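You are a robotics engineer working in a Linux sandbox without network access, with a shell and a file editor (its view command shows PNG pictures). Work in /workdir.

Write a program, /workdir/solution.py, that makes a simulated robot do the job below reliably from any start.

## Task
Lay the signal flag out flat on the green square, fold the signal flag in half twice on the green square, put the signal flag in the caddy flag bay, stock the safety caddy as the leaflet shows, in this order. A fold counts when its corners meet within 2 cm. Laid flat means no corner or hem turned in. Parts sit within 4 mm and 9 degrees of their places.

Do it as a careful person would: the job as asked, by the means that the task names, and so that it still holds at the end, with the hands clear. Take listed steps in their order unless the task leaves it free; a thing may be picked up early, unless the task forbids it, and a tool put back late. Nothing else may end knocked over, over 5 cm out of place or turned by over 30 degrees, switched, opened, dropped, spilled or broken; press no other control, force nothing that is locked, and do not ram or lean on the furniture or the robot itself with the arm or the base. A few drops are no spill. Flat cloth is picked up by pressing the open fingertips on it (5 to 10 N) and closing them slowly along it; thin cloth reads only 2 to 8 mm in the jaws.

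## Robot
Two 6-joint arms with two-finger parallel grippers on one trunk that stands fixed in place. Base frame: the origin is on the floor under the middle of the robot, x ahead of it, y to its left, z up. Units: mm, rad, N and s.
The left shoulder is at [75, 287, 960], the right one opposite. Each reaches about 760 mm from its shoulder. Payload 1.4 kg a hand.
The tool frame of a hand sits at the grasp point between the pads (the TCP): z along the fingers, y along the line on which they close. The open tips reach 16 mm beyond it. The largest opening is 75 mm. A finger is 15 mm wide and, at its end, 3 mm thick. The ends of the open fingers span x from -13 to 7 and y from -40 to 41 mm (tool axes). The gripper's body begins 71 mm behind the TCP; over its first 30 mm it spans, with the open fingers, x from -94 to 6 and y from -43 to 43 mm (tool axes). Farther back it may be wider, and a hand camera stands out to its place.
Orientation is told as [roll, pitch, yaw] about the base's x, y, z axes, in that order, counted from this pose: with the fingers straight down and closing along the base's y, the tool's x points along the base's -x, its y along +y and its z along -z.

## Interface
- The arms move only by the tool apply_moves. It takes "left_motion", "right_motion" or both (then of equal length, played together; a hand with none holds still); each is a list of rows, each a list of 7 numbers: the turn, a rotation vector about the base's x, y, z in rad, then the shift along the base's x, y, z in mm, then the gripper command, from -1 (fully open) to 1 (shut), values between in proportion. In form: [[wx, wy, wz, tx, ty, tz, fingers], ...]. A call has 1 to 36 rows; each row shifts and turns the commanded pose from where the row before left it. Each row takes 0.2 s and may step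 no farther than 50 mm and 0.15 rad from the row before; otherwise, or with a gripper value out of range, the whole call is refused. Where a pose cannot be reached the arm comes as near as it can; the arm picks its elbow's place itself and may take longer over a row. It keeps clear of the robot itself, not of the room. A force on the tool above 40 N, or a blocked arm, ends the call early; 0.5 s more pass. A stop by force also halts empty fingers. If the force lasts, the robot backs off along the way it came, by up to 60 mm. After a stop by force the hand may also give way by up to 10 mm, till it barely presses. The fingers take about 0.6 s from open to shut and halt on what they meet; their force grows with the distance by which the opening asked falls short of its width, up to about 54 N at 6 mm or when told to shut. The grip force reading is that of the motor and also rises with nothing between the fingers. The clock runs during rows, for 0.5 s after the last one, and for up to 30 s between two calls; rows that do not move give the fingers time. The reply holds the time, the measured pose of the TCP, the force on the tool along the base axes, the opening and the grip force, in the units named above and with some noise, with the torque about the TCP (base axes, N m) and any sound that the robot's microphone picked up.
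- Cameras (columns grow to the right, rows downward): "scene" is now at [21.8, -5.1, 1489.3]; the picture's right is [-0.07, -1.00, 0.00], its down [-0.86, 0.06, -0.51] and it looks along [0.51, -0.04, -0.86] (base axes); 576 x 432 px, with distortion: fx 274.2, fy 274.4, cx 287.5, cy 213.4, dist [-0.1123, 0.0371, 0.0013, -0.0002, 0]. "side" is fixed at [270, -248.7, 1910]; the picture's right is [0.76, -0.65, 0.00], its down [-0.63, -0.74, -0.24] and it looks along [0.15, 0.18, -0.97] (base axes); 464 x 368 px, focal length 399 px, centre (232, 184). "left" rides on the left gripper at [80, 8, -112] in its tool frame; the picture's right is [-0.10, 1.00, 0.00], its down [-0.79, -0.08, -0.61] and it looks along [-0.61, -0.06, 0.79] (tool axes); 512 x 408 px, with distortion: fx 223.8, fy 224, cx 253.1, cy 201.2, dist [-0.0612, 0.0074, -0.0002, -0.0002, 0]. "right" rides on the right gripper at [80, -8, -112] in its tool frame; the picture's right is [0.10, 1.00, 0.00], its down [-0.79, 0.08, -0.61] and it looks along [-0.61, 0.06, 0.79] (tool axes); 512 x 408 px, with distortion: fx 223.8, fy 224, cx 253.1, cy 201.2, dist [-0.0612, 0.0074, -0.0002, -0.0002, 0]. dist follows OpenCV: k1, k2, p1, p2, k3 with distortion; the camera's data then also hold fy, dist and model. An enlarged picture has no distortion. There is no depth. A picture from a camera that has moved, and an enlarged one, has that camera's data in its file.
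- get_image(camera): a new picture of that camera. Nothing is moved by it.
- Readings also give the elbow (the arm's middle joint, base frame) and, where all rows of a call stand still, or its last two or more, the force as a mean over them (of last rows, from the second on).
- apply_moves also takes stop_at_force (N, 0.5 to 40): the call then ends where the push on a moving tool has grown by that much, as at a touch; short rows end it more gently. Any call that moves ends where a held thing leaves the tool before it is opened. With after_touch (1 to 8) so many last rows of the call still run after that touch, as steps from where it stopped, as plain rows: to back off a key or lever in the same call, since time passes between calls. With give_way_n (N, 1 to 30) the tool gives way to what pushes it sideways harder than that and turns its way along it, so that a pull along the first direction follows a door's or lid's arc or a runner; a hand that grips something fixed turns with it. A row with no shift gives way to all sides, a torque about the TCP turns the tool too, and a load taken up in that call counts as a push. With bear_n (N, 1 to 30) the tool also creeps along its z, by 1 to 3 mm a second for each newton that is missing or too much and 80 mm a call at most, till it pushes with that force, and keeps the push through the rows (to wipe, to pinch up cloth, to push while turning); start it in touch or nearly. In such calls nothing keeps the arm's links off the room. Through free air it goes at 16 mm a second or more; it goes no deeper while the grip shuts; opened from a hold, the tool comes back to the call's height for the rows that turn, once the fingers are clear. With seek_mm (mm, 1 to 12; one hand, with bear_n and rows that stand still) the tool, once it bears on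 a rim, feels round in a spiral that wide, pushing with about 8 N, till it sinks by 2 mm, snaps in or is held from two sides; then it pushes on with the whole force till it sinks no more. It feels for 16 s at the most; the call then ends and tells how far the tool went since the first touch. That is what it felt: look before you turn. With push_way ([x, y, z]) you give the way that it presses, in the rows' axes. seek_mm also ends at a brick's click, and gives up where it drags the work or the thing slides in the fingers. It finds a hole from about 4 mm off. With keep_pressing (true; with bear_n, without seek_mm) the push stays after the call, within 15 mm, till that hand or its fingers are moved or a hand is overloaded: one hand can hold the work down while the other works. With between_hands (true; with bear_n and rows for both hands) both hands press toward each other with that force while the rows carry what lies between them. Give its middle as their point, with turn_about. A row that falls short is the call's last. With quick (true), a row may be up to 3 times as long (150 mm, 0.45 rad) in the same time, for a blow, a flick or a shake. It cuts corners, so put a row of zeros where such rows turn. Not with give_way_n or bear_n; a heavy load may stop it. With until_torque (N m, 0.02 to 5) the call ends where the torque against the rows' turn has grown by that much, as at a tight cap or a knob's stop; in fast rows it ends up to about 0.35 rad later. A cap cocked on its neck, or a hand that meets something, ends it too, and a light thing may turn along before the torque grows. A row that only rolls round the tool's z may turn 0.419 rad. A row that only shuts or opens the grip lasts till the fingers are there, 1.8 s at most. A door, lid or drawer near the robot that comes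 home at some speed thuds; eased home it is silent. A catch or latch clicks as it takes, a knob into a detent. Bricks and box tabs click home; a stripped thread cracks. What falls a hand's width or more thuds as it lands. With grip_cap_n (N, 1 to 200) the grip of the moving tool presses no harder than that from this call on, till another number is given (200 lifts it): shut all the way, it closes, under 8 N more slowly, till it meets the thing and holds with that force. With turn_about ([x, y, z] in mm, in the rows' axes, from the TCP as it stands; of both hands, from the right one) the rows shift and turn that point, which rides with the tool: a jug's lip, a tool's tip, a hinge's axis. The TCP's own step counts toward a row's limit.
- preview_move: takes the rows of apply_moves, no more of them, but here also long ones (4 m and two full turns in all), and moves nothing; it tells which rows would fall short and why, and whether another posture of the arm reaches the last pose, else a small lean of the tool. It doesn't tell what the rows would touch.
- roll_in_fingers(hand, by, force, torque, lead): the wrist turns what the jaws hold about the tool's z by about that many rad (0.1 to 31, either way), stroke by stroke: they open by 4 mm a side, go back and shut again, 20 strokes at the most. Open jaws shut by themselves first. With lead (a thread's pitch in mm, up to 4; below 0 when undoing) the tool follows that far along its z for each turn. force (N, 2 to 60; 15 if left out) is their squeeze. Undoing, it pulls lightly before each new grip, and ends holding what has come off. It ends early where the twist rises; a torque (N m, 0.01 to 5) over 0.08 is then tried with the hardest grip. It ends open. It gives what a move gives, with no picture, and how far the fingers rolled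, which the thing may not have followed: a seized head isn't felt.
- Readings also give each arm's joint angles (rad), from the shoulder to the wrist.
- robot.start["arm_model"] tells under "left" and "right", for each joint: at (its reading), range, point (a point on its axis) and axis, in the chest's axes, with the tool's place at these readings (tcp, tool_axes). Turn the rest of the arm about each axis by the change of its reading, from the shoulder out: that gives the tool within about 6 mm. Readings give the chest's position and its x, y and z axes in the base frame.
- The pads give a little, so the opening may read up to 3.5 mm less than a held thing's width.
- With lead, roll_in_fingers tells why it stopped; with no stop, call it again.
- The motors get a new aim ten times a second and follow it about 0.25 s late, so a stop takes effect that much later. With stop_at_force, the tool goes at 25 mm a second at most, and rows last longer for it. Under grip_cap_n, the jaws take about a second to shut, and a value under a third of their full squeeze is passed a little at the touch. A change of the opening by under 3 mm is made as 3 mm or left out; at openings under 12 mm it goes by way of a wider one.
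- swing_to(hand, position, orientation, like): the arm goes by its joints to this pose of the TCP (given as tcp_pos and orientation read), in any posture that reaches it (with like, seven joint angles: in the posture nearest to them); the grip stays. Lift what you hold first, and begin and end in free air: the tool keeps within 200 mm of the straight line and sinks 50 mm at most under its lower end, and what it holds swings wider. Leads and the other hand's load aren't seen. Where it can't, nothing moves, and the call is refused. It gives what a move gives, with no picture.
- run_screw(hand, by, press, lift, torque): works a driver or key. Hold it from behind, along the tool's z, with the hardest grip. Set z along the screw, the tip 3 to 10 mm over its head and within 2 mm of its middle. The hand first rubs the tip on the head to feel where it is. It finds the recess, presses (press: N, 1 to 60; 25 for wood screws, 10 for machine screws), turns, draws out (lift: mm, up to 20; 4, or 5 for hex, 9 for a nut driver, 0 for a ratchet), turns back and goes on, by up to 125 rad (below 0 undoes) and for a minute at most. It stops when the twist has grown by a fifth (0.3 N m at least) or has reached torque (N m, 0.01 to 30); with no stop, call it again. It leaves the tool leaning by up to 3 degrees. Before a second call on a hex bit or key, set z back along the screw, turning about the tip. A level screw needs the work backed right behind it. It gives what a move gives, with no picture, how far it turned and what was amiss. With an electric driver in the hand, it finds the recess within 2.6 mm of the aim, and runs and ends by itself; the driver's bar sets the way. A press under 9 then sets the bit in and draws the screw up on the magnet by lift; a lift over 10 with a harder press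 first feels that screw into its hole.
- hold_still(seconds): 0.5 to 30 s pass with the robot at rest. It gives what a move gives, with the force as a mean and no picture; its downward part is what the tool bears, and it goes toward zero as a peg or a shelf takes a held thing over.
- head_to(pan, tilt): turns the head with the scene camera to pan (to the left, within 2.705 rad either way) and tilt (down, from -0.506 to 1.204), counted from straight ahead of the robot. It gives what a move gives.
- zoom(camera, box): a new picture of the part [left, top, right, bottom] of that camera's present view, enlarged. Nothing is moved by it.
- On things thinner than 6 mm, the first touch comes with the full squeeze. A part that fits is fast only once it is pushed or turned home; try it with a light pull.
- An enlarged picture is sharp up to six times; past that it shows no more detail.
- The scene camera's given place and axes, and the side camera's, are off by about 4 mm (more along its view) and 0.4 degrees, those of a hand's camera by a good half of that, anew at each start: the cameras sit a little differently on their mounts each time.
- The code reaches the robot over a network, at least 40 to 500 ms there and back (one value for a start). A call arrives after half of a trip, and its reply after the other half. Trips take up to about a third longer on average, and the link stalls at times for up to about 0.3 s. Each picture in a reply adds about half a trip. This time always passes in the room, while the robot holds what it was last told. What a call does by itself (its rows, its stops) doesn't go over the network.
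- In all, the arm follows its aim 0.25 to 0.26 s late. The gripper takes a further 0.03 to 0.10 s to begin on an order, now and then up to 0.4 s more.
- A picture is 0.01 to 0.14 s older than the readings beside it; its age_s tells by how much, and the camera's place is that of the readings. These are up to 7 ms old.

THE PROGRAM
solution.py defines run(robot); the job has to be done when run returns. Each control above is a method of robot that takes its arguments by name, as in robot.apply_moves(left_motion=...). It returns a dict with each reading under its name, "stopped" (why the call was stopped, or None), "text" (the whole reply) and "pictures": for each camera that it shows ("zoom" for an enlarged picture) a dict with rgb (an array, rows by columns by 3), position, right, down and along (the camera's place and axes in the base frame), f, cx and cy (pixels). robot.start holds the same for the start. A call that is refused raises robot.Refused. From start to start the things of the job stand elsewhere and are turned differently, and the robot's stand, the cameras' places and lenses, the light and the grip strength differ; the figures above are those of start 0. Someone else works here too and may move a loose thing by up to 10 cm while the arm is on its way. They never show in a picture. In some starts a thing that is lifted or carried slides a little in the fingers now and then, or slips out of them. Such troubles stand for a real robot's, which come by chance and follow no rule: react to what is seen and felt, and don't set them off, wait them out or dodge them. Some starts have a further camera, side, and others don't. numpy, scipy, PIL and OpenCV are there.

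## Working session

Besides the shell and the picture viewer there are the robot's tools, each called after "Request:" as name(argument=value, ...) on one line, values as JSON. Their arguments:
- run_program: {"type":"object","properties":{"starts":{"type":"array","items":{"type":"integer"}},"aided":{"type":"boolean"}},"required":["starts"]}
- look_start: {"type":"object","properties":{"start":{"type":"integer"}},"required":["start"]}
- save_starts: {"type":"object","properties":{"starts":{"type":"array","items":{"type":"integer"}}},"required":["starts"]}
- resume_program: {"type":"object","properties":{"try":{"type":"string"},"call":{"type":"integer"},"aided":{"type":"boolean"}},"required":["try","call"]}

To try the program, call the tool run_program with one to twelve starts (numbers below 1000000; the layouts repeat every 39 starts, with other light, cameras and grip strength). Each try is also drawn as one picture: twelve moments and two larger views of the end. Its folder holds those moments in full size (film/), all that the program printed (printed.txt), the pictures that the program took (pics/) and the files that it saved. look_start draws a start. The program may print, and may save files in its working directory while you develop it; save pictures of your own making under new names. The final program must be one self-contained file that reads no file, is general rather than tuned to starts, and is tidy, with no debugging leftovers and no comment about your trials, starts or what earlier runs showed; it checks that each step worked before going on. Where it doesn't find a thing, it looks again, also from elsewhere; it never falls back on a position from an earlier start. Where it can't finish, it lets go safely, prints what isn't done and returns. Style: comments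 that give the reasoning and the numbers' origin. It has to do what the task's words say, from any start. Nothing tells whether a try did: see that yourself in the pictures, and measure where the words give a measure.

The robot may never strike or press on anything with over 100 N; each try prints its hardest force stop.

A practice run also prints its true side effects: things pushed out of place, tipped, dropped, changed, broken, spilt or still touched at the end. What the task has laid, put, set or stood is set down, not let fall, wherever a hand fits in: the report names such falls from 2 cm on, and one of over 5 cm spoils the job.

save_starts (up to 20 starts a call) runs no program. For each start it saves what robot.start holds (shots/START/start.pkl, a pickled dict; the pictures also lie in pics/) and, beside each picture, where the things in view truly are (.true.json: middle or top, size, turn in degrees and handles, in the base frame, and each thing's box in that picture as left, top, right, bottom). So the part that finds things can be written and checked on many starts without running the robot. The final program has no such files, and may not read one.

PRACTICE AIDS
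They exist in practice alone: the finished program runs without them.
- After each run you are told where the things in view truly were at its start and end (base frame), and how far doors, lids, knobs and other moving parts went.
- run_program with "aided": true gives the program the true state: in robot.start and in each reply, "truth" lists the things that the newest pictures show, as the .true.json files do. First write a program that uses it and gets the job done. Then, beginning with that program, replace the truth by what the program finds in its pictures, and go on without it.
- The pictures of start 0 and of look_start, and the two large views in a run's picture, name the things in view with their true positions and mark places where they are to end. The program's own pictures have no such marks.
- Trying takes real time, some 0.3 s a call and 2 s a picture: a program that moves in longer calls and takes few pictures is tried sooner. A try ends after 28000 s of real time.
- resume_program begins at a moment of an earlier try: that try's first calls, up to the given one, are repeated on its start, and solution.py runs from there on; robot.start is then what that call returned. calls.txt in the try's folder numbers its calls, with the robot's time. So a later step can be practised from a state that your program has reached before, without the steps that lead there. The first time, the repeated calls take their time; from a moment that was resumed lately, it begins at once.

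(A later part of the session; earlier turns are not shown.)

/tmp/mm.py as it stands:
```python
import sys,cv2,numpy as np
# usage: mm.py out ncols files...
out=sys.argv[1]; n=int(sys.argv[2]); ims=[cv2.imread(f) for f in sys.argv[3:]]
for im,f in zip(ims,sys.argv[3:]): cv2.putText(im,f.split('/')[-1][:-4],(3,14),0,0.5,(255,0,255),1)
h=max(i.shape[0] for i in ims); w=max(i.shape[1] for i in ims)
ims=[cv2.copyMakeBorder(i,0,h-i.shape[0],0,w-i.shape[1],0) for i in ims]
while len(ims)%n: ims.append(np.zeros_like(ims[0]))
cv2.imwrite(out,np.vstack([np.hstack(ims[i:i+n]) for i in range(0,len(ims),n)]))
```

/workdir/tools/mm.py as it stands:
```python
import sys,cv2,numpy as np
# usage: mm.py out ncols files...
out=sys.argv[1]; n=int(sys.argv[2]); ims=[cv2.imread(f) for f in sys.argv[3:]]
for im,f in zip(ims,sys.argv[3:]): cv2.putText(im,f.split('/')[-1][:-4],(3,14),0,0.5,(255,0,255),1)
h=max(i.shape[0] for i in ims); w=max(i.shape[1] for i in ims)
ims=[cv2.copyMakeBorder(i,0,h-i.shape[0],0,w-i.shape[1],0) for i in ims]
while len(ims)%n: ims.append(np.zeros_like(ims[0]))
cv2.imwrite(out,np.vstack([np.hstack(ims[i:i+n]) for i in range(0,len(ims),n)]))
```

View /workdir/v/m.png

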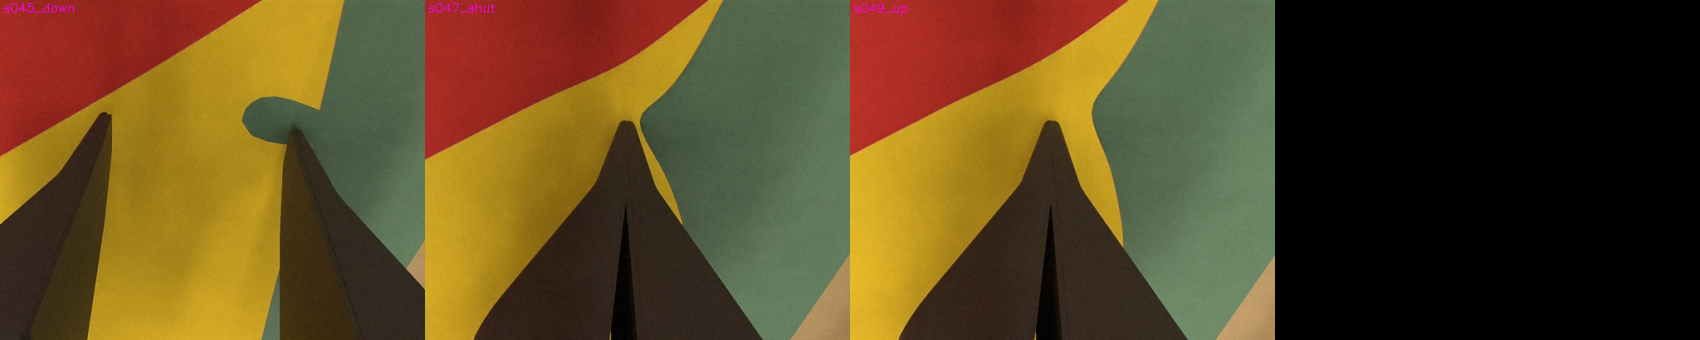

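```bash
cd /workdir && wc -l src/*.py dev/devhead.py dev/cloth.py && cat src/00_head.py src/20_arm.py
```

```text
   37 src/00_head.py
  280 src/10_geometry.py
  289 src/20_arm.py
  170 src/30_bench.py
   59 dev/devhead.py
  107 dev/cloth.py
  942 total
"""Flatten and fold the signal flag, stow it, and stock the safety caddy."""
import copy
import math

import cv2
import numpy as np
from scipy import ndimage
from scipy.optimize import least_squares
from scipy.spatial.transform import Rotation

# ---------------------------------------------------------------------------
# The things of the job. Lengths are in mm and were measured in enlarged
# pictures. Where the things stand is always found anew.
# ---------------------------------------------------------------------------
TABLE = 740.0                    # height of the bench top
SQUARE = (360.0, 440.0)          # green square: depth, width
# The caddy's own x points from the flag bay to the foam, its y to the left.
CADDY = (320.0, 234.0)
RIM, FOAM, FLOOR = 40.0, 34.0, 4.0   # heights over the bench
BAY_MIDDLE, BAY = (-63.0, 0.0), (184.0, 224.0)
HOLES = {                        # x, y, radius; who goes where is the leaflet's "from above"
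    "signal horn": (122.2, 80.0, 24.5),
    "flashlight": (122.2, 18.0, 18.5),
    "spare plug tube": (122.2, -36.1, 14.5),
    "shear pin tube": (122.2, -86.1, 12.5),
    "large bung": (63.2, 83.0, 21.5),
    "medium bung": (63.2, 24.0, 16.5),
    "small bung": (63.2, -26.1, 11.5),
    "patch tub": (63.2, -82.1, 20.0),
}
UP = np.array([0.0, 0.0, 1.0])


class Failed(Exception):
    """A step did not work and cannot be mended."""


# ---------------------------------------------------------------------------
# The arms
# ---------------------------------------------------------------------------
# Links and joint ranges as robot.start["arm_model"] gives them. The angles used here are
# azimuth, shoulder, elbow, wrist pitch, wrist roll and spin, all 0 with the upper arm
# upright, the forearm level and the fingers straight down.
ARM_BASE = {"left": np.array([60.0, 300.0, 960.0]), "right": np.array([60.0, -300.0, 960.0])}
LINKS = np.array([[20.0, 0, 0], [0, 0, 264.0], [245.0, 0, 60.0], [0, 0, -74.0], [-44.0, 0, -166.3]])
JOINT_LOW = np.array([-2.5, -1.536, -1.33, -3.107, -1.536, -2.059])   # -1.33: elbow straight
JOINT_HIGH = np.array([2.5, 2.059, 1.483, -0.035, 1.536, 2.059])
FINGERS_DOWN = np.diag([-1.0, 1.0, -1.0])
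FULL_GAP = 75.0
TIP_IN_TOOL = np.array([-3.0, 0.0, 16.0])     # midway between the fingertips


def tool_axes(yaw, tilt=0.0, spin=0.0):
    """Fingers down, leaned forward by tilt along the heading yaw, and spun about their axis."""
    return turn([0, 0, yaw]) @ turn([0, -tilt, 0]) @ turn([0, 0, spin]) @ FINGERS_DOWN


def chain(side, q):
    """Places of shoulder, elbow, the two wrist joints and the TCP, and the tool's axes."""
    turns = [[0, 0, q[0]], [0, q[1], 0], [0, q[2], 0], [0, q[3], 0]]
    p, R, points = ARM_BASE[side], np.eye(3), []
    for step, link in zip([*map(turn, turns), turn([q[4], 0, 0]) @ turn([0, 0, q[5]])], LINKS):
        R = R @ step
        p = p + R @ link
        points.append(p)
    return np.array(points), R @ FINGERS_DOWN


def joint_angles(side, p, R):
    """Elbow-up angles for a TCP pose; the elbow is left straight where it is out of reach."""
    wrist = p - R @ FINGERS_DOWN @ LINKS[4] - ARM_BASE[side]
    azimuth = heading(wrist)
    m = turn([0, 0, -azimuth]) @ R @ FINGERS_DOWN
    pitch, roll = math.atan2(m[0, 2], m[2, 2]), -math.asin(np.clip(m[1, 2], -1, 1))
    spin = math.atan2(m[1, 0], m[1, 1])
    out = math.hypot(*wrist[:2]) - LINKS[0, 0] - LINKS[3, 2] * math.sin(pitch)
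    rise = wrist[2] - LINKS[3, 2] * math.cos(pitch)
    upper, fore, span = LINKS[1, 2], length(LINKS[2]), math.hypot(out, rise)
    at_shoulder = math.acos(np.clip((upper ** 2 + span ** 2 - fore ** 2) / (2 * upper * span), -1, 1))
    at_elbow = math.acos(np.clip((upper ** 2 + fore ** 2 - span ** 2) / (2 * upper * fore), -1, 1))
    shoulder = math.atan2(out, rise) - at_shoulder
    elbow = math.pi / 2 + math.atan2(LINKS[2, 2], LINKS[2, 0]) - at_elbow
    return np.array([azimuth, shoulder, elbow, pitch - shoulder - elbow, roll, spin])


class Calibration:
    """How the true pose of a hand differs from its reading, learnt from its camera.

    The 21 numbers: zero errors of the six joints, sag of the three that bear weight, and a
    turn and shift each at the tool and at the arm's base."""

    SPREAD = np.r_[[0.015] * 3, [0.06] * 3, [0.002, 0.003, 0.012],
                   [0.015] * 3, [5.0] * 3, [0.006] * 3, [18.0] * 3]
    # Play in the joints: how well a pose repeats (rad, mm).
    PLAY = np.r_[[0.003] * 3, [0.8] * 3]

    def __init__(self, side):
        self.side, self.x, self.sightings = side, np.zeros(21), []

    def posture(self, p, R):
        """What the model needs of a reading: joint angles, levers of the weight, pose."""
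        q = joint_angles(self.side, p, R)
        points, axes = chain(self.side, q)
        out = (points - points[0])[:, :2] @ toward(q[0]) / 100
        hand = 0.7 * out[3] + 0.3 * out[4]      # about where the hand's weight acts
        levers = np.array([1.1 * out[1] + 0.6 * out[2] + 1.5 * hand,
                           0.6 * (out[2] - out[1]) + 1.5 * (hand - out[1]), 1.5 * (hand - out[2])])
        return q, levers, p - points[4], turn(turn_of(R @ axes.T))

    def predict(self, x, posture):
        q, levers, rest_p, rest_R = posture
        points, R = chain(self.side, q + x[:6] + np.r_[0, x[6:9] * levers, 0, 0])
        p, R = points[4] + rest_p + R @ x[12:15], rest_R @ R @ turn(x[9:12])
        base, lean = ARM_BASE[self.side], turn(x[15:18])
        return base + lean @ (p - base) + x[18:], lean @ R

    def true(self, p, R):
        return self.predict(self.x, self.posture(p, R))

    def reading(self, p, R):
        """The reading at which the hand truly has this pose."""
        read_p, read_R = p, turn(turn_of(R))
        for _ in range(4):
            got_p, got_R = self.true(read_p, read_R)
            read_p, read_R = read_p + p - got_p, turn(turn_of(R @ got_R.T)) @ read_R
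        return read_p, read_R

    def learn(self, read, true, information):
        """Add a sighting: the reading, the true pose, and how firmly the picture fixed that
        pose (information matrix of a turn about the TCP and a shift)."""
        softened = information - information @ np.linalg.solve(
            information + np.diag(self.PLAY ** -2), information)
        values, vectors = np.linalg.eigh(softened)
        weights = (vectors * np.sqrt(np.maximum(values, 0))).T
        self.sightings = self.sightings[-59:] + [(self.posture(*read), true, weights)]

        def misses(scaled):
            rows = [scaled]
            for posture, (true_p, true_R), weights in self.sightings:
                p, R = self.predict(scaled * self.SPREAD, posture)
                rows.append(weights @ np.r_[cv2.Rodrigues(R @ true_R.T)[0].ravel(), p - true_p])
            return np.concatenate(rows)

        self.x = self.SPREAD * least_squares(misses, self.x / self.SPREAD, loss="soft_l1",
                                             f_scale=2.5, max_nfev=6).x


class Arm:
    """One arm. Poses passed in and out are true poses; readings stay inside."""

    def __init__(self, robot, side):
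        self.robot, self.side = robot, side
        self.calibration = Calibration(side)
        self.note(robot.start)
        self.aim = self.read            # the commanded pose, which rows go on from
        self.opening = self.gap
        self.lens = View(robot.start["pictures"][side])
        self.mount = self.read[1].T @ (self.lens.p - self.read[0]), self.read[1].T @ self.lens.R

    def note(self, reply):
        def value(name):
            return np.array(reply[f"{self.side}_{name}"], float)

        axes = Rotation.from_euler("xyz", value("orientation")).as_matrix() @ FINGERS_DOWN
        self.read = value("tcp_pos"), axes
        self.gap, self.force = float(value("finger_gap")), value("wrist_force")
        self.torque = value("ft_torque")
        if f"{self.side}_mean force" in reply:
            self.force = value("mean force")

    @property
    def pose(self):
        return self.calibration.true(*self.read)

    @property
    def aimed(self):
        return self.calibration.true(*self.aim)

    def azimuth(self, p):
        return heading(p[:2] - ARM_BASE[self.side][:2])

    def slack(self, p, R):
        """How far (rad) the joints stay from their limits at a pose; not over 0 if out of reach."""
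        q = joint_angles(self.side, *self.calibration.reading(p, R))
        room = np.minimum(q - JOINT_LOW, JOINT_HIGH - q)
        # A straightening elbow loses reach and stiffness long before its limit.
        return float(min(room.min(), 0.3 * (q[2] - JOINT_LOW[2])))

    def leaned(self, p, R, pivot=TIP_IN_TOOL, slack=0.1):
        """The pose itself if it is well in reach. Else the tool leans forward about a point
        of its own, just far enough: that brings the wrist nearer and unbends it."""
        azimuth = self.azimuth(p)
        axis = np.array([math.sin(azimuth), -math.cos(azimuth), 0])
        best = (-np.inf, p, R)
        for angle in np.radians(np.arange(0, 80, 1.5)):
            axes = turn(axis * angle) @ R
            spot = p + (R - axes) @ pivot
            room = self.slack(spot, axes)
            if room > best[0]:
                best = (room, spot, axes)
            if room > slack:
                break
        return best[1:]

    def rows(self, poses, openings):
        """Rows that take the commanded pose through these readings."""
        rows = []
        for (p, R), opening in zip(poses, openings):
            fingers = float(np.clip(1 - 2 * opening / FULL_GAP, -1, 1))
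            rows.append([*map(float, turn_of(R @ self.aim[1].T)), *map(float, p - self.aim[0]), fingers])
            self.aim, self.opening = (p, R), opening
        return rows

    def play(self, poses, openings=None, **options):
        return play({self: (poses, openings or [self.opening] * len(poses))}, **options)

    def follow(self, way, opening=None, **options):
        return follow({self: way}, openings=None if opening is None else {self: opening}, **options)

    def sweep(self, start, goal, parts=6):
        """Poses from start to goal on an arc round the arm's base. The wrist joints go
        straight from one angle to the other, so none runs into its limit on the way."""
        ends = []
        for p, R in (start, goal):
            q = joint_angles(self.side, p, R)
            offset = p - ARM_BASE[self.side]
            ends.append(np.r_[heading(offset), length(offset[:2]), p[2], q[0], q[1:4].sum(), q[4:]])
        way = []
        for share in np.arange(1, parts + 1) / parts:
            bearing, out, z, azimuth, pitch, roll, spin = ends[0] + share * (ends[1] - ends[0])
            R = turn([0, 0, azimuth]) @ turn([0, pitch, 0]) @ turn([roll, 0, 0]) @ turn([0, 0, spin])
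            way.append((np.r_[ARM_BASE[self.side][:2] + out * toward(bearing), z], R @ FINGERS_DOWN))
        return way

    def go(self, p, R, **options):
        return self.follow([(np.asarray(p, float), R)], **options)

    def shift(self, by, step=10.0, rest=0, **options):
        """Shift the command in a straight line."""
        count = max(1, math.ceil(length(by) / step))
        poses = [(self.aim[0] + np.asarray(by, float) * k / count, self.aim[1]) for k in range(1, count + 1)]
        return self.play(poses + poses[-1:] * rest, **options)

    def fingers(self, opening, rows=4, rest=2, **options):
        openings = list(np.linspace(self.opening, opening, rows + 1)[1:]) + [opening] * rest
        return self.play([self.aim] * len(openings), openings, **options)

    def rest(self, seconds=0.5):
        self.note(self.robot.hold_still(seconds=seconds))

    @property
    def tip(self):
        p, R = self.pose
        return p + R @ TIP_IN_TOOL

    def resume_from_reading(self):
        """In free air, after a call that moved the command by itself."""
        self.aim = self.read[0], self.aim[1]

    def settle(self, p, R, tolerance=1.5, tries=3):
        """Friction leaves the hand up to 4 mm from its command: steer that out."""
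        goal_p, goal_R = self.calibration.reading(np.asarray(p, float), R)
        for _ in range(tries):
            off, twist = goal_p - self.read[0], turn_of(goal_R @ self.read[1].T)
            if length(off) < tolerance and length(twist) < 0.02:
                break
            off, twist = off * min(1, 15 / (length(off) + 1e-9)), np.clip(twist, -0.05, 0.05)
            self.play([(self.aim[0] + 0.8 * off, turn(0.6 * twist) @ self.aim[1])] * 3)

    def camera_pose(self, p, R):
        return p + R @ self.mount[0], R @ self.mount[1]

    def hand_pose(self, view):
        R = view.R @ self.mount[1].T
        return view.p - R @ self.mount[0], R


def play(plans, **options):
    """Run arms through readings and openings, row by row. Gives why they stopped early, or None."""
    robot = next(iter(plans)).robot
    for first in range(0, len(next(iter(plans.values()))[0]), 36):
        part = slice(first, first + 36)
        motions = {f"{arm.side}_motion": arm.rows(poses[part], openings[part])
                   for arm, (poses, openings) in plans.items()}
        reply = robot.apply_moves(**motions, **options)
        why = reply["stopped"] or ("out of reach" if "out of reach" in reply["text"] else None)
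        for arm, (poses, _) in plans.items():
            arm.note(reply)
            if why:
                # The command now lies about as far along the rows as the tool got.
                _, R = min(poses[part], key=lambda pose: length(pose[0] - arm.read[0]))
                arm.aim = arm.read[0], R if length(turn_of(R @ arm.read[1].T)) < 0.04 else arm.read[1]
        if why:
            LOG("STOPPED", why)
            return why
    return None


def between(a, b, share):
    """The pose at a share of the straight way from pose a to pose b."""
    return a[0] + (b[0] - a[0]) * share, turn(turn_of(b[1] @ a[1].T) * share) @ a[1]


def follow(ways, step=40.0, openings=None, rest=0, **options):
    """Take arms together through equally many true poses, at most step mm a row, leaning a
    tool where it would be out of reach; then stand still for some rows."""
    def divide(a, b, step):
        # A row may turn 0.15 rad; slow moves turn more slowly too.
        count = max(max(length(b[arm][0] - a[arm][0]) / step,
                        length(turn_of(b[arm][1] @ a[arm][1].T)) / min(0.14, step / 120)) for arm in a)
        count = max(1, math.ceil(count))
        return [{arm: between(a[arm], b[arm], k / count) for arm in a} for k in range(1, count + 1)]

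    at, last, rows = {arm: arm.aimed for arm in ways}, {arm: arm.aim for arm in ways}, []
    for poses in zip(*ways.values()):
        goal = dict(zip(ways, poses))
        for row in divide(at, goal, step):
            readings = {arm: arm.calibration.reading(*arm.leaned(*row[arm], slack=0.07)) for arm in ways}
            rows += divide(last, readings, min(49.0, 1.5 * step))
            last = readings
        at = goal
    rows += rows[-1:] * rest
    return play({arm: ([row[arm] for row in rows], [(openings or {}).get(arm, arm.opening)] * len(rows))
                 for arm in ways}, **options)
```

```bash
cd /workdir && cat dev/devhead.py dev/cloth.py tools/b.sh tools/last.sh
```

```text
import pickle, time, os
np.set_printoptions(precision=2,suppress=True,linewidth=190)
T0=time.time()
_log=open('log.txt','w')
class Counted:
    def __init__(s,robot,n=0): s.r=robot; s.n=n; s.start=robot.start; s.Refused=robot.Refused; s.last=None; s.truth={}; s.trace=open('trace.txt','w'); global ROBOT; ROBOT=s
    def __getattr__(s,k):
        f=getattr(s.r,k)
        def call(**a):
            s.n+=1; r=f(**a); s.last=r
            for t in r.get('truth',[]) or []: s.truth[t['name']]=t
            if 'clock' in r:
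                for h in ('left','right'):
                    if h+'_motion' in a or a.get('hand')==h: print(s.n,r['clock'],h,len(a.get(h+'_motion',[])),{x:y for x,y in a.items() if 'motion' not in x},r[h+'_tcp_pos'],r[h+'_orientation'],r[h+'_wrist_force'],r[h+'_ft_torque'],r[h+'_finger_gap'],r[h+'_grip_force'],r['stopped'],[l for l in r['text'].split('\n') if 'sound' in l or 'hear' in l or 'short' in l],file=s.trace,flush=True)
            return r
        return call
ROBOT=None
def LOG(*a): print('%4.0f #%d'%(time.time()-T0,ROBOT.n if ROBOT else 0),*[round(float(x),2) if isinstance(x,(float,np.floating)) else x for x in a],file=_log,flush=True)
def _flat(o):
    if isinstance(o,(list,tuple)): return type(o)(_flat(x) for x in o)
    if isinstance(o,dict): return {k:_flat(v) for k,v in o.items()}
    if isinstance(o,Counted): return {'__robot__':1}
    if type(o).__name__ in globals() and hasattr(o,'__dict__'): return {'__cls__':type(o).__name__,'d':_flat(vars(o))}
    return o
def _unflat(o):
    if isinstance(o,(list,tuple)): return type(o)(_unflat(x) for x in o)
    if isinstance(o,dict):
        if '__robot__' in o: return ROBOT
        if '__cls__' in o:
            x=object.__new__(globals()[o['__cls__']]); vars(x).update(_unflat(o['d'])); return x
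        return {k:_unflat(v) for k,v in o.items()}
    return o
def mark(b,tag=''):
    pickle.dump(_flat(b),open('state_%d.pkl'%ROBOT.n,'wb')); LOG('MARK',tag)
def restore(robot,run,n):
    Counted(robot,n); return _unflat(pickle.load(open('/workdir/runs/%s/state_%d.pkl'%(run,n),'rb')))
def snap(b,pts,tag):
    v=b.close_up(pts); cv2.imwrite('s%03d_%s.png'%(ROBOT.n,tag),v.rgb[:,:,::-1]); t=ROBOT.truth.get('signal flag')
    if t: LOG('snap',tag,t['own_corners'],t['top_z'],t['lies_open'])
    return v
def snap_sq(b,tag): return snap(b,np.vstack([at_height(placed(b.square,box_corners(SQUARE,40)),h) for h in (0,120)]),tag)
def snap_at(b,p,tag,r=70): return snap(b,np.array(p)+r*np.array([[1,1,0],[-1,-1,0],[1,-1,0],[-1,1,0]]),tag)
def snap_hand(b,arm,tag):
    v=b.enlarge(arm.side,arm.lens.at(*arm.camera_pose(*arm.pose)),arm.pose[0]+np.array([[-45,-75,-10],[-45,75,-10],[30,0,20]])@(arm.pose[1]@FINGERS_DOWN).T); cv2.imwrite('s%03d_%s.png'%(ROBOT.n,tag),v.rgb[:,:,::-1])
def snap_side(b,p,tag,r=120):
    v=b.enlarge('side',View(ROBOT.r.get_image(camera='side')['pictures']['side']),np.array(p)+r*np.array([[1,1,0],[-1,-1,0],[1,-1,0],[-1,1,0]])); ROBOT.n+=1; cv2.imwrite('s%03d_%s.png'%(ROBOT.n,tag),v.rgb[:,:,::-1])
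def world(b,p):
    "true base-frame point -> the program's frame"
    t=ROBOT.truth['green square']['top']
    return placed(b.square,np.array(p,float)[...,:2]-t[:2])
def start_up(robot):
    b=Bench(Counted(robot)); L,R=b.left,b.right
    b.park(L); b.park(R); b.survey()
    G=lambda x,y:placed(b.square,(x,y))
    b.calibrate(L,[(G(-60,-100),230,0),(G(30,-220),200,0),(G(-150,-200),150,.6),(G(-150,130),160,-.7),(G(60,-150),130,-.3),(G(-40,-330),150,0),(G(-100,0),220,0)])
    b.park(L); C=lambda x,y:placed(b.caddy,(x,y))
    b.calibrate(R,[(C(-60,-60),260,0),(C(40,-100),220,.6),(C(-100,0),160,-.6),(C(60,30),170,0),(C(-60,200),170,0),(C(-140,120),150,.5),(C(20,0),130,0)])
    b.park(R)
    return b
def level_axes(arm,xy,closing,slack=.12,prefer=0):
    best=None
    for tilt in sorted(np.radians(np.arange(-45,46,5)),key=lambda t:abs(t-prefer)):
        for yaw in sorted((wrap(closing-math.pi/2),wrap(closing+math.pi/2)),key=lambda y:abs(wrap(y-arm.azimuth(xy)))):
            R=tool_axes(yaw,tilt)
            if arm.slack(tcp_for(at_height(xy,0),R),R)>slack and arm.slack(tcp_for(at_height(xy,60),R),R)>.03: return R
def tcp_for(tip,R): return tip-R@TIP_IN_TOOL
def tip_of(arm):
    p,R=arm.pose; return p+R@TIP_IN_TOOL
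def over(arm,xy,R,opening,h=130):
    p,R0=arm.aimed; goal=tcp_for(at_height(xy,h),R)
    return arm.follow(arm.sweep((p,R0),(np.r_[goal[:2],max(goal[2],min(p[2],TABLE+200))],R))+[(goal,R)],step=48,opening=opening)
def pinch(b,arm,xy,R,opening=60,force=6,h=0,rows=8,pics=True,slide=(0,0),up=25):
    over(arm,xy,R,opening)
    p=tcp_for(at_height(xy,h+12),R); arm.go(p,R,step=25,rest=3); arm.settle(p,R,tolerance=2)
    arm.shift([0,0,-14-h],step=5)
    arm.play([arm.aim]*4,bear_n=force,push_way=[0,0,-1]); LOG('down',tip_of(arm),arm.force,arm.torque)
    if pics: snap_tips(b,arm,'down')
    ks=list(np.linspace(0,1,rows+1)[1:])+[1,1]; p0,R0=arm.aim
    arm.play([(p0+k*np.r_[slide,0],R0) for k in ks],[opening*(1-k) for k in ks],bear_n=force,push_way=[0,0,-1]); LOG('shut',tip_of(arm),arm.force,arm.gap)
    if pics: snap_tips(b,arm,'shut')
    s=arm.shift([0,0,up],step=6,rest=2); arm.resume_from_reading(); LOG('up',tip_of(arm),arm.force,arm.gap,s)
    if pics: snap_tips(b,arm,'up')
    return arm.gap>.5
def both(b,lp,rp,RL,RR,step=25,**k):
    s=follow({b.left:[(tcp_for(p,RL),RL) for p in lp],b.right:[(tcp_for(p,RR),RR) for p in rp]},step=step,**k)
    LOG('both',b.left.tip,b.right.tip,b.left.gap,b.right.gap,b.left.force,b.right.force,s)
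def corners(b): return world(b,ROBOT.truth['signal flag']['own_corners'])
def snap_tips(b,arm,tag):
    v=b.enlarge(arm.side,arm.lens.at(*arm.camera_pose(*arm.pose)),arm.pose[0]+np.array([[-25,-48,-15],[-25,48,-15],[25,0,25]])@(arm.pose[1]@FINGERS_DOWN).T); cv2.imwrite('s%03d_%s.png'%(ROBOT.n,tag),v.rgb[:,:,::-1])
def press(b,arm,xy,R,opening=0,force=6,h=0,**k):
    over(arm,xy,R,opening)
    p=tcp_for(at_height(xy,h+12),R); arm.go(p,R,step=25,rest=3); arm.settle(p,R,tolerance=2.5)
    arm.shift([0,0,-14-h],step=5)
    arm.play([arm.aim]*4,bear_n=force,push_way=[0,0,-1],**k); LOG('down',tip_of(arm),arm.force,arm.torque)
def wipe(b,arm,by,force=3,step=8):
    s=arm.shift(np.r_[by,0],step=step,bear_n=force,push_way=[0,0,-1]); LOG('wiped',tip_of(arm),arm.force,s)
def up(arm,h=60):
    arm.shift([0,0,h],step=15); arm.resume_from_reading()
def unpinch(b,arm,opening=60,force=5,rows=8,slide=(0,0),pics=True):
    arm.play([arm.aim]*5,bear_n=force,push_way=[0,0,-1]); LOG('down',tip_of(arm),arm.force,arm.torque)
    ks=list(np.linspace(0,1,rows+1)[1:])+[1]; p0,R0=arm.aim
    arm.play([(p0+k*np.r_[slide,0],R0) for k in ks],[opening*k for k in ks],bear_n=force,push_way=[0,0,-1]); LOG('opened',tip_of(arm),arm.force,arm.gap)
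    if pics: snap_tips(b,arm,'opened')
    up(arm)
def snap_big(b,tag): return snap(b,np.vstack([at_height(placed(b.square,box_corners(SQUARE,20)),h) for h in (0,250)]),tag)
def glide(b,arm,way,force=3,step=20):
    "way: list of (xy,R); the command keeps its offset from the reading at the start"
    p0,R0=arm.aimed; t0=arm.tip; z=(p0+R0@TIP_IN_TOOL)[2]
    s=follow({arm:[(tcp_for(np.r_[xy,z],R),R) for xy,R in way]},step=step,bear_n=force,push_way=[0,0,-1]); LOG('glide',arm.tip,arm.force,s)
def peek(b,arm,p,head,tag,tilt=40,back=45,h=25,r=45):
    R=tool_axes(head,math.radians(tilt)); xy=np.array(p[:2])-back*toward(head)
    over(arm,xy,R,75,h=120); s=arm.go(tcp_for(at_height(xy,h),R),R,step=25,rest=3); LOG('peek',tag,arm.tip,s)
    n=np.r_[toward(head+math.pi/2),0]; c=at_height(p,12)
    v,_=b.hand_view(arm,[c+r*n+[0,0,25],c-r*n-[0,0,25]]); cv2.imwrite('s%03d_%s.png'%(ROBOT.n,tag),v.rgb[:,:,::-1]); pickle.dump((v.p,v.R,v.f,v.centre),open('s%03d_%s.pkl'%(ROBOT.n,tag),'wb'))
    arm.go(tcp_for(at_height(xy,120),R),R)
def spread(b,arm,anchor,d,o0=20,o1=75,force=5,pics=True,R=None):
    "one finger stays on the anchor, the other moves along d"
    xy=anchor+d*(o0/2+1.5); R=level_axes(arm,xy,heading(d)) if R is None else R
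    press(b,arm,xy,R,o0,force)
    if pics: snap_tips(b,arm,'down')
    os_=list(np.linspace(o0,o1,9)[1:])+[o1]; p0,R0=arm.aim
    arm.play([(p0+np.r_[d*(o-o0)/2,0],R0) for o in os_],os_,bear_n=force,push_way=[0,0,-1]); LOG('spread',tip_of(arm),arm.force,arm.gap)
    if pics: snap_tips(b,arm,'spread')
    up(arm)
def truepose(b,arm,tag=''):
    view,read=b.hand_view(arm); view.hide(GRIPPER_IN_VIEW*view.f+view.centre); cv2.imwrite('s%03d_%s.png'%(ROBOT.n,tag),view.rgb[:,:,::-1])
    outline=square_outline(b.square)+caddy_outline(b.caddy,view.p); tcp,R=arm.hand_pose(view)
    posed=lambda x:view.at(tcp+turn(x[:3])@(view.p-tcp)+x[3:],turn(x[:3])@view.R)
    fit=Fit(lambda x:[(posed(x),outline)],np.zeros(6),np.r_[[.08]*3,[20.]*3],reaches=(30,20,14,10,7,5,3,2))
    LOG('true',tag,tcp+R@TIP_IN_TOOL,np.degrees(fit.x[:3]),fit.x[3:],fit.doubt[3:],fit.agreeing,'q',np.array(ROBOT.last[arm.side+'_joint angles']) if arm.side+'_joint angles' in ROBOT.last else '')
def scoop(b,arm,edge,head,tilt=40,opening=34,spin=90,depth=9,pics=True):
    R=tool_axes(head,math.radians(tilt),math.radians(spin)); d=toward(head)
    low=TIP_IN_TOOL+[0,np.sign(spin)*(opening/2+2),0]
    at=lambda xy,h: at_height(xy,h)-R@low
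    xy=edge-d*14
    over(arm,xy+d*12,R,opening,h=110)
    arm.go(at(xy,12),R,step=25,rest=3); arm.settle(at(xy,12),R,tolerance=2); arm.shift([0,0,-12],step=5)
    arm.play([arm.aim]*4,bear_n=2,push_way=[0,0,-1]); p,Rr=arm.pose; LOG('down',p+Rr@low,arm.force)
    if pics: snap_tips(b,arm,'down')
    go=(edge+d*(depth-2))-(p+Rr@low)[:2]
    s=arm.shift(np.r_[go,0],step=6,rest=1,bear_n=2,push_way=[0,0,-1]); p,Rr=arm.pose; LOG('in',p+Rr@low,arm.force,s)
    if pics: snap_tips(b,arm,'in')
    arm.resume_from_reading(); arm.fingers(0,rows=6,rest=2); LOG('shut',arm.tip,arm.gap)
    if pics: snap_tips(b,arm,'shut')
    s=arm.shift([0,0,20],step=6,rest=2); LOG('up',arm.tip,arm.gap,s)
    if pics: snap_tips(b,arm,'up')
    return arm.gap>.3
def way_axes(arm,pts,closing,prefer=0,slack=.13):
    for tilt in sorted(np.radians(np.arange(-45,46,5)),key=lambda t:abs(t-prefer)):
        for yaw in sorted((wrap(closing-math.pi/2),wrap(closing+math.pi/2)),key=lambda y:abs(wrap(y-arm.azimuth(pts[0])))):
            R=tool_axes(yaw,tilt)
            if all(arm.slack(tcp_for(at_height(p,5),R),R)>slack for p in pts): return R
def hover_stroke(b,arm,a,e,h,opening=70,R=None,pics=0,step=8):
    d=unit(e-a); R=way_axes(arm,[a,e],heading(d)+math.pi/2) if R is None else R
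    over(arm,a,R,opening,h=60)
    p=tcp_for(at_height(a,h),R); arm.go(p,R,step=20,rest=2); arm.settle(p,R,tolerance=2); LOG('from',arm.tip)
    n=max(1,pics)
    for k in range(1,n+1):
        p0,R0=arm.aimed; arm.go(p0+np.r_[(e-a)/n,TABLE+h-arm.tip[2]],R,step=step); LOG('at',arm.tip)
        if pics: snap_hand(b,arm,'st')
    arm.go(arm.aimed[0]+[0,0,70],R)
def flag_axes(b):
    A,B,C,D=corners(b); u=unit(D-A); return A,B,C,D,u,np.array([u[1],-u[0]])
def Gp(b): return lambda x,y,h:at_height(placed(b.square,(x,y)),h)
def snap_hang(b,tag): 
    G=Gp(b); return snap(b,[G(-150,230,0),G(200,-230,380),G(200,230,380),G(-150,-230,0)],tag)
#!/bin/bash
# build a development solution: modules + the given experiment
cd /workdir; cat src/[0-8]*.py dev/devhead.py "$@" > solution.py; python3 -m py_compile solution.py
#!/bin/bash
cd /workdir; d=$(ls -d runs/* | tail -1); echo $d; grep -v ' sight ' $d/log.txt | cut -c1-220; python3 tools/mm.py v/m.png ${1:-4} $d/s[0-9]*.png; python3 -c "
import cv2
im=cv2.imread('v/m.png'); k=min(1,1700/im.shape[1]); cv2.imwrite('v/m.png',cv2.resize(im,None,fx=k,fy=k,interpolation=cv2.INTER_AREA))"
```

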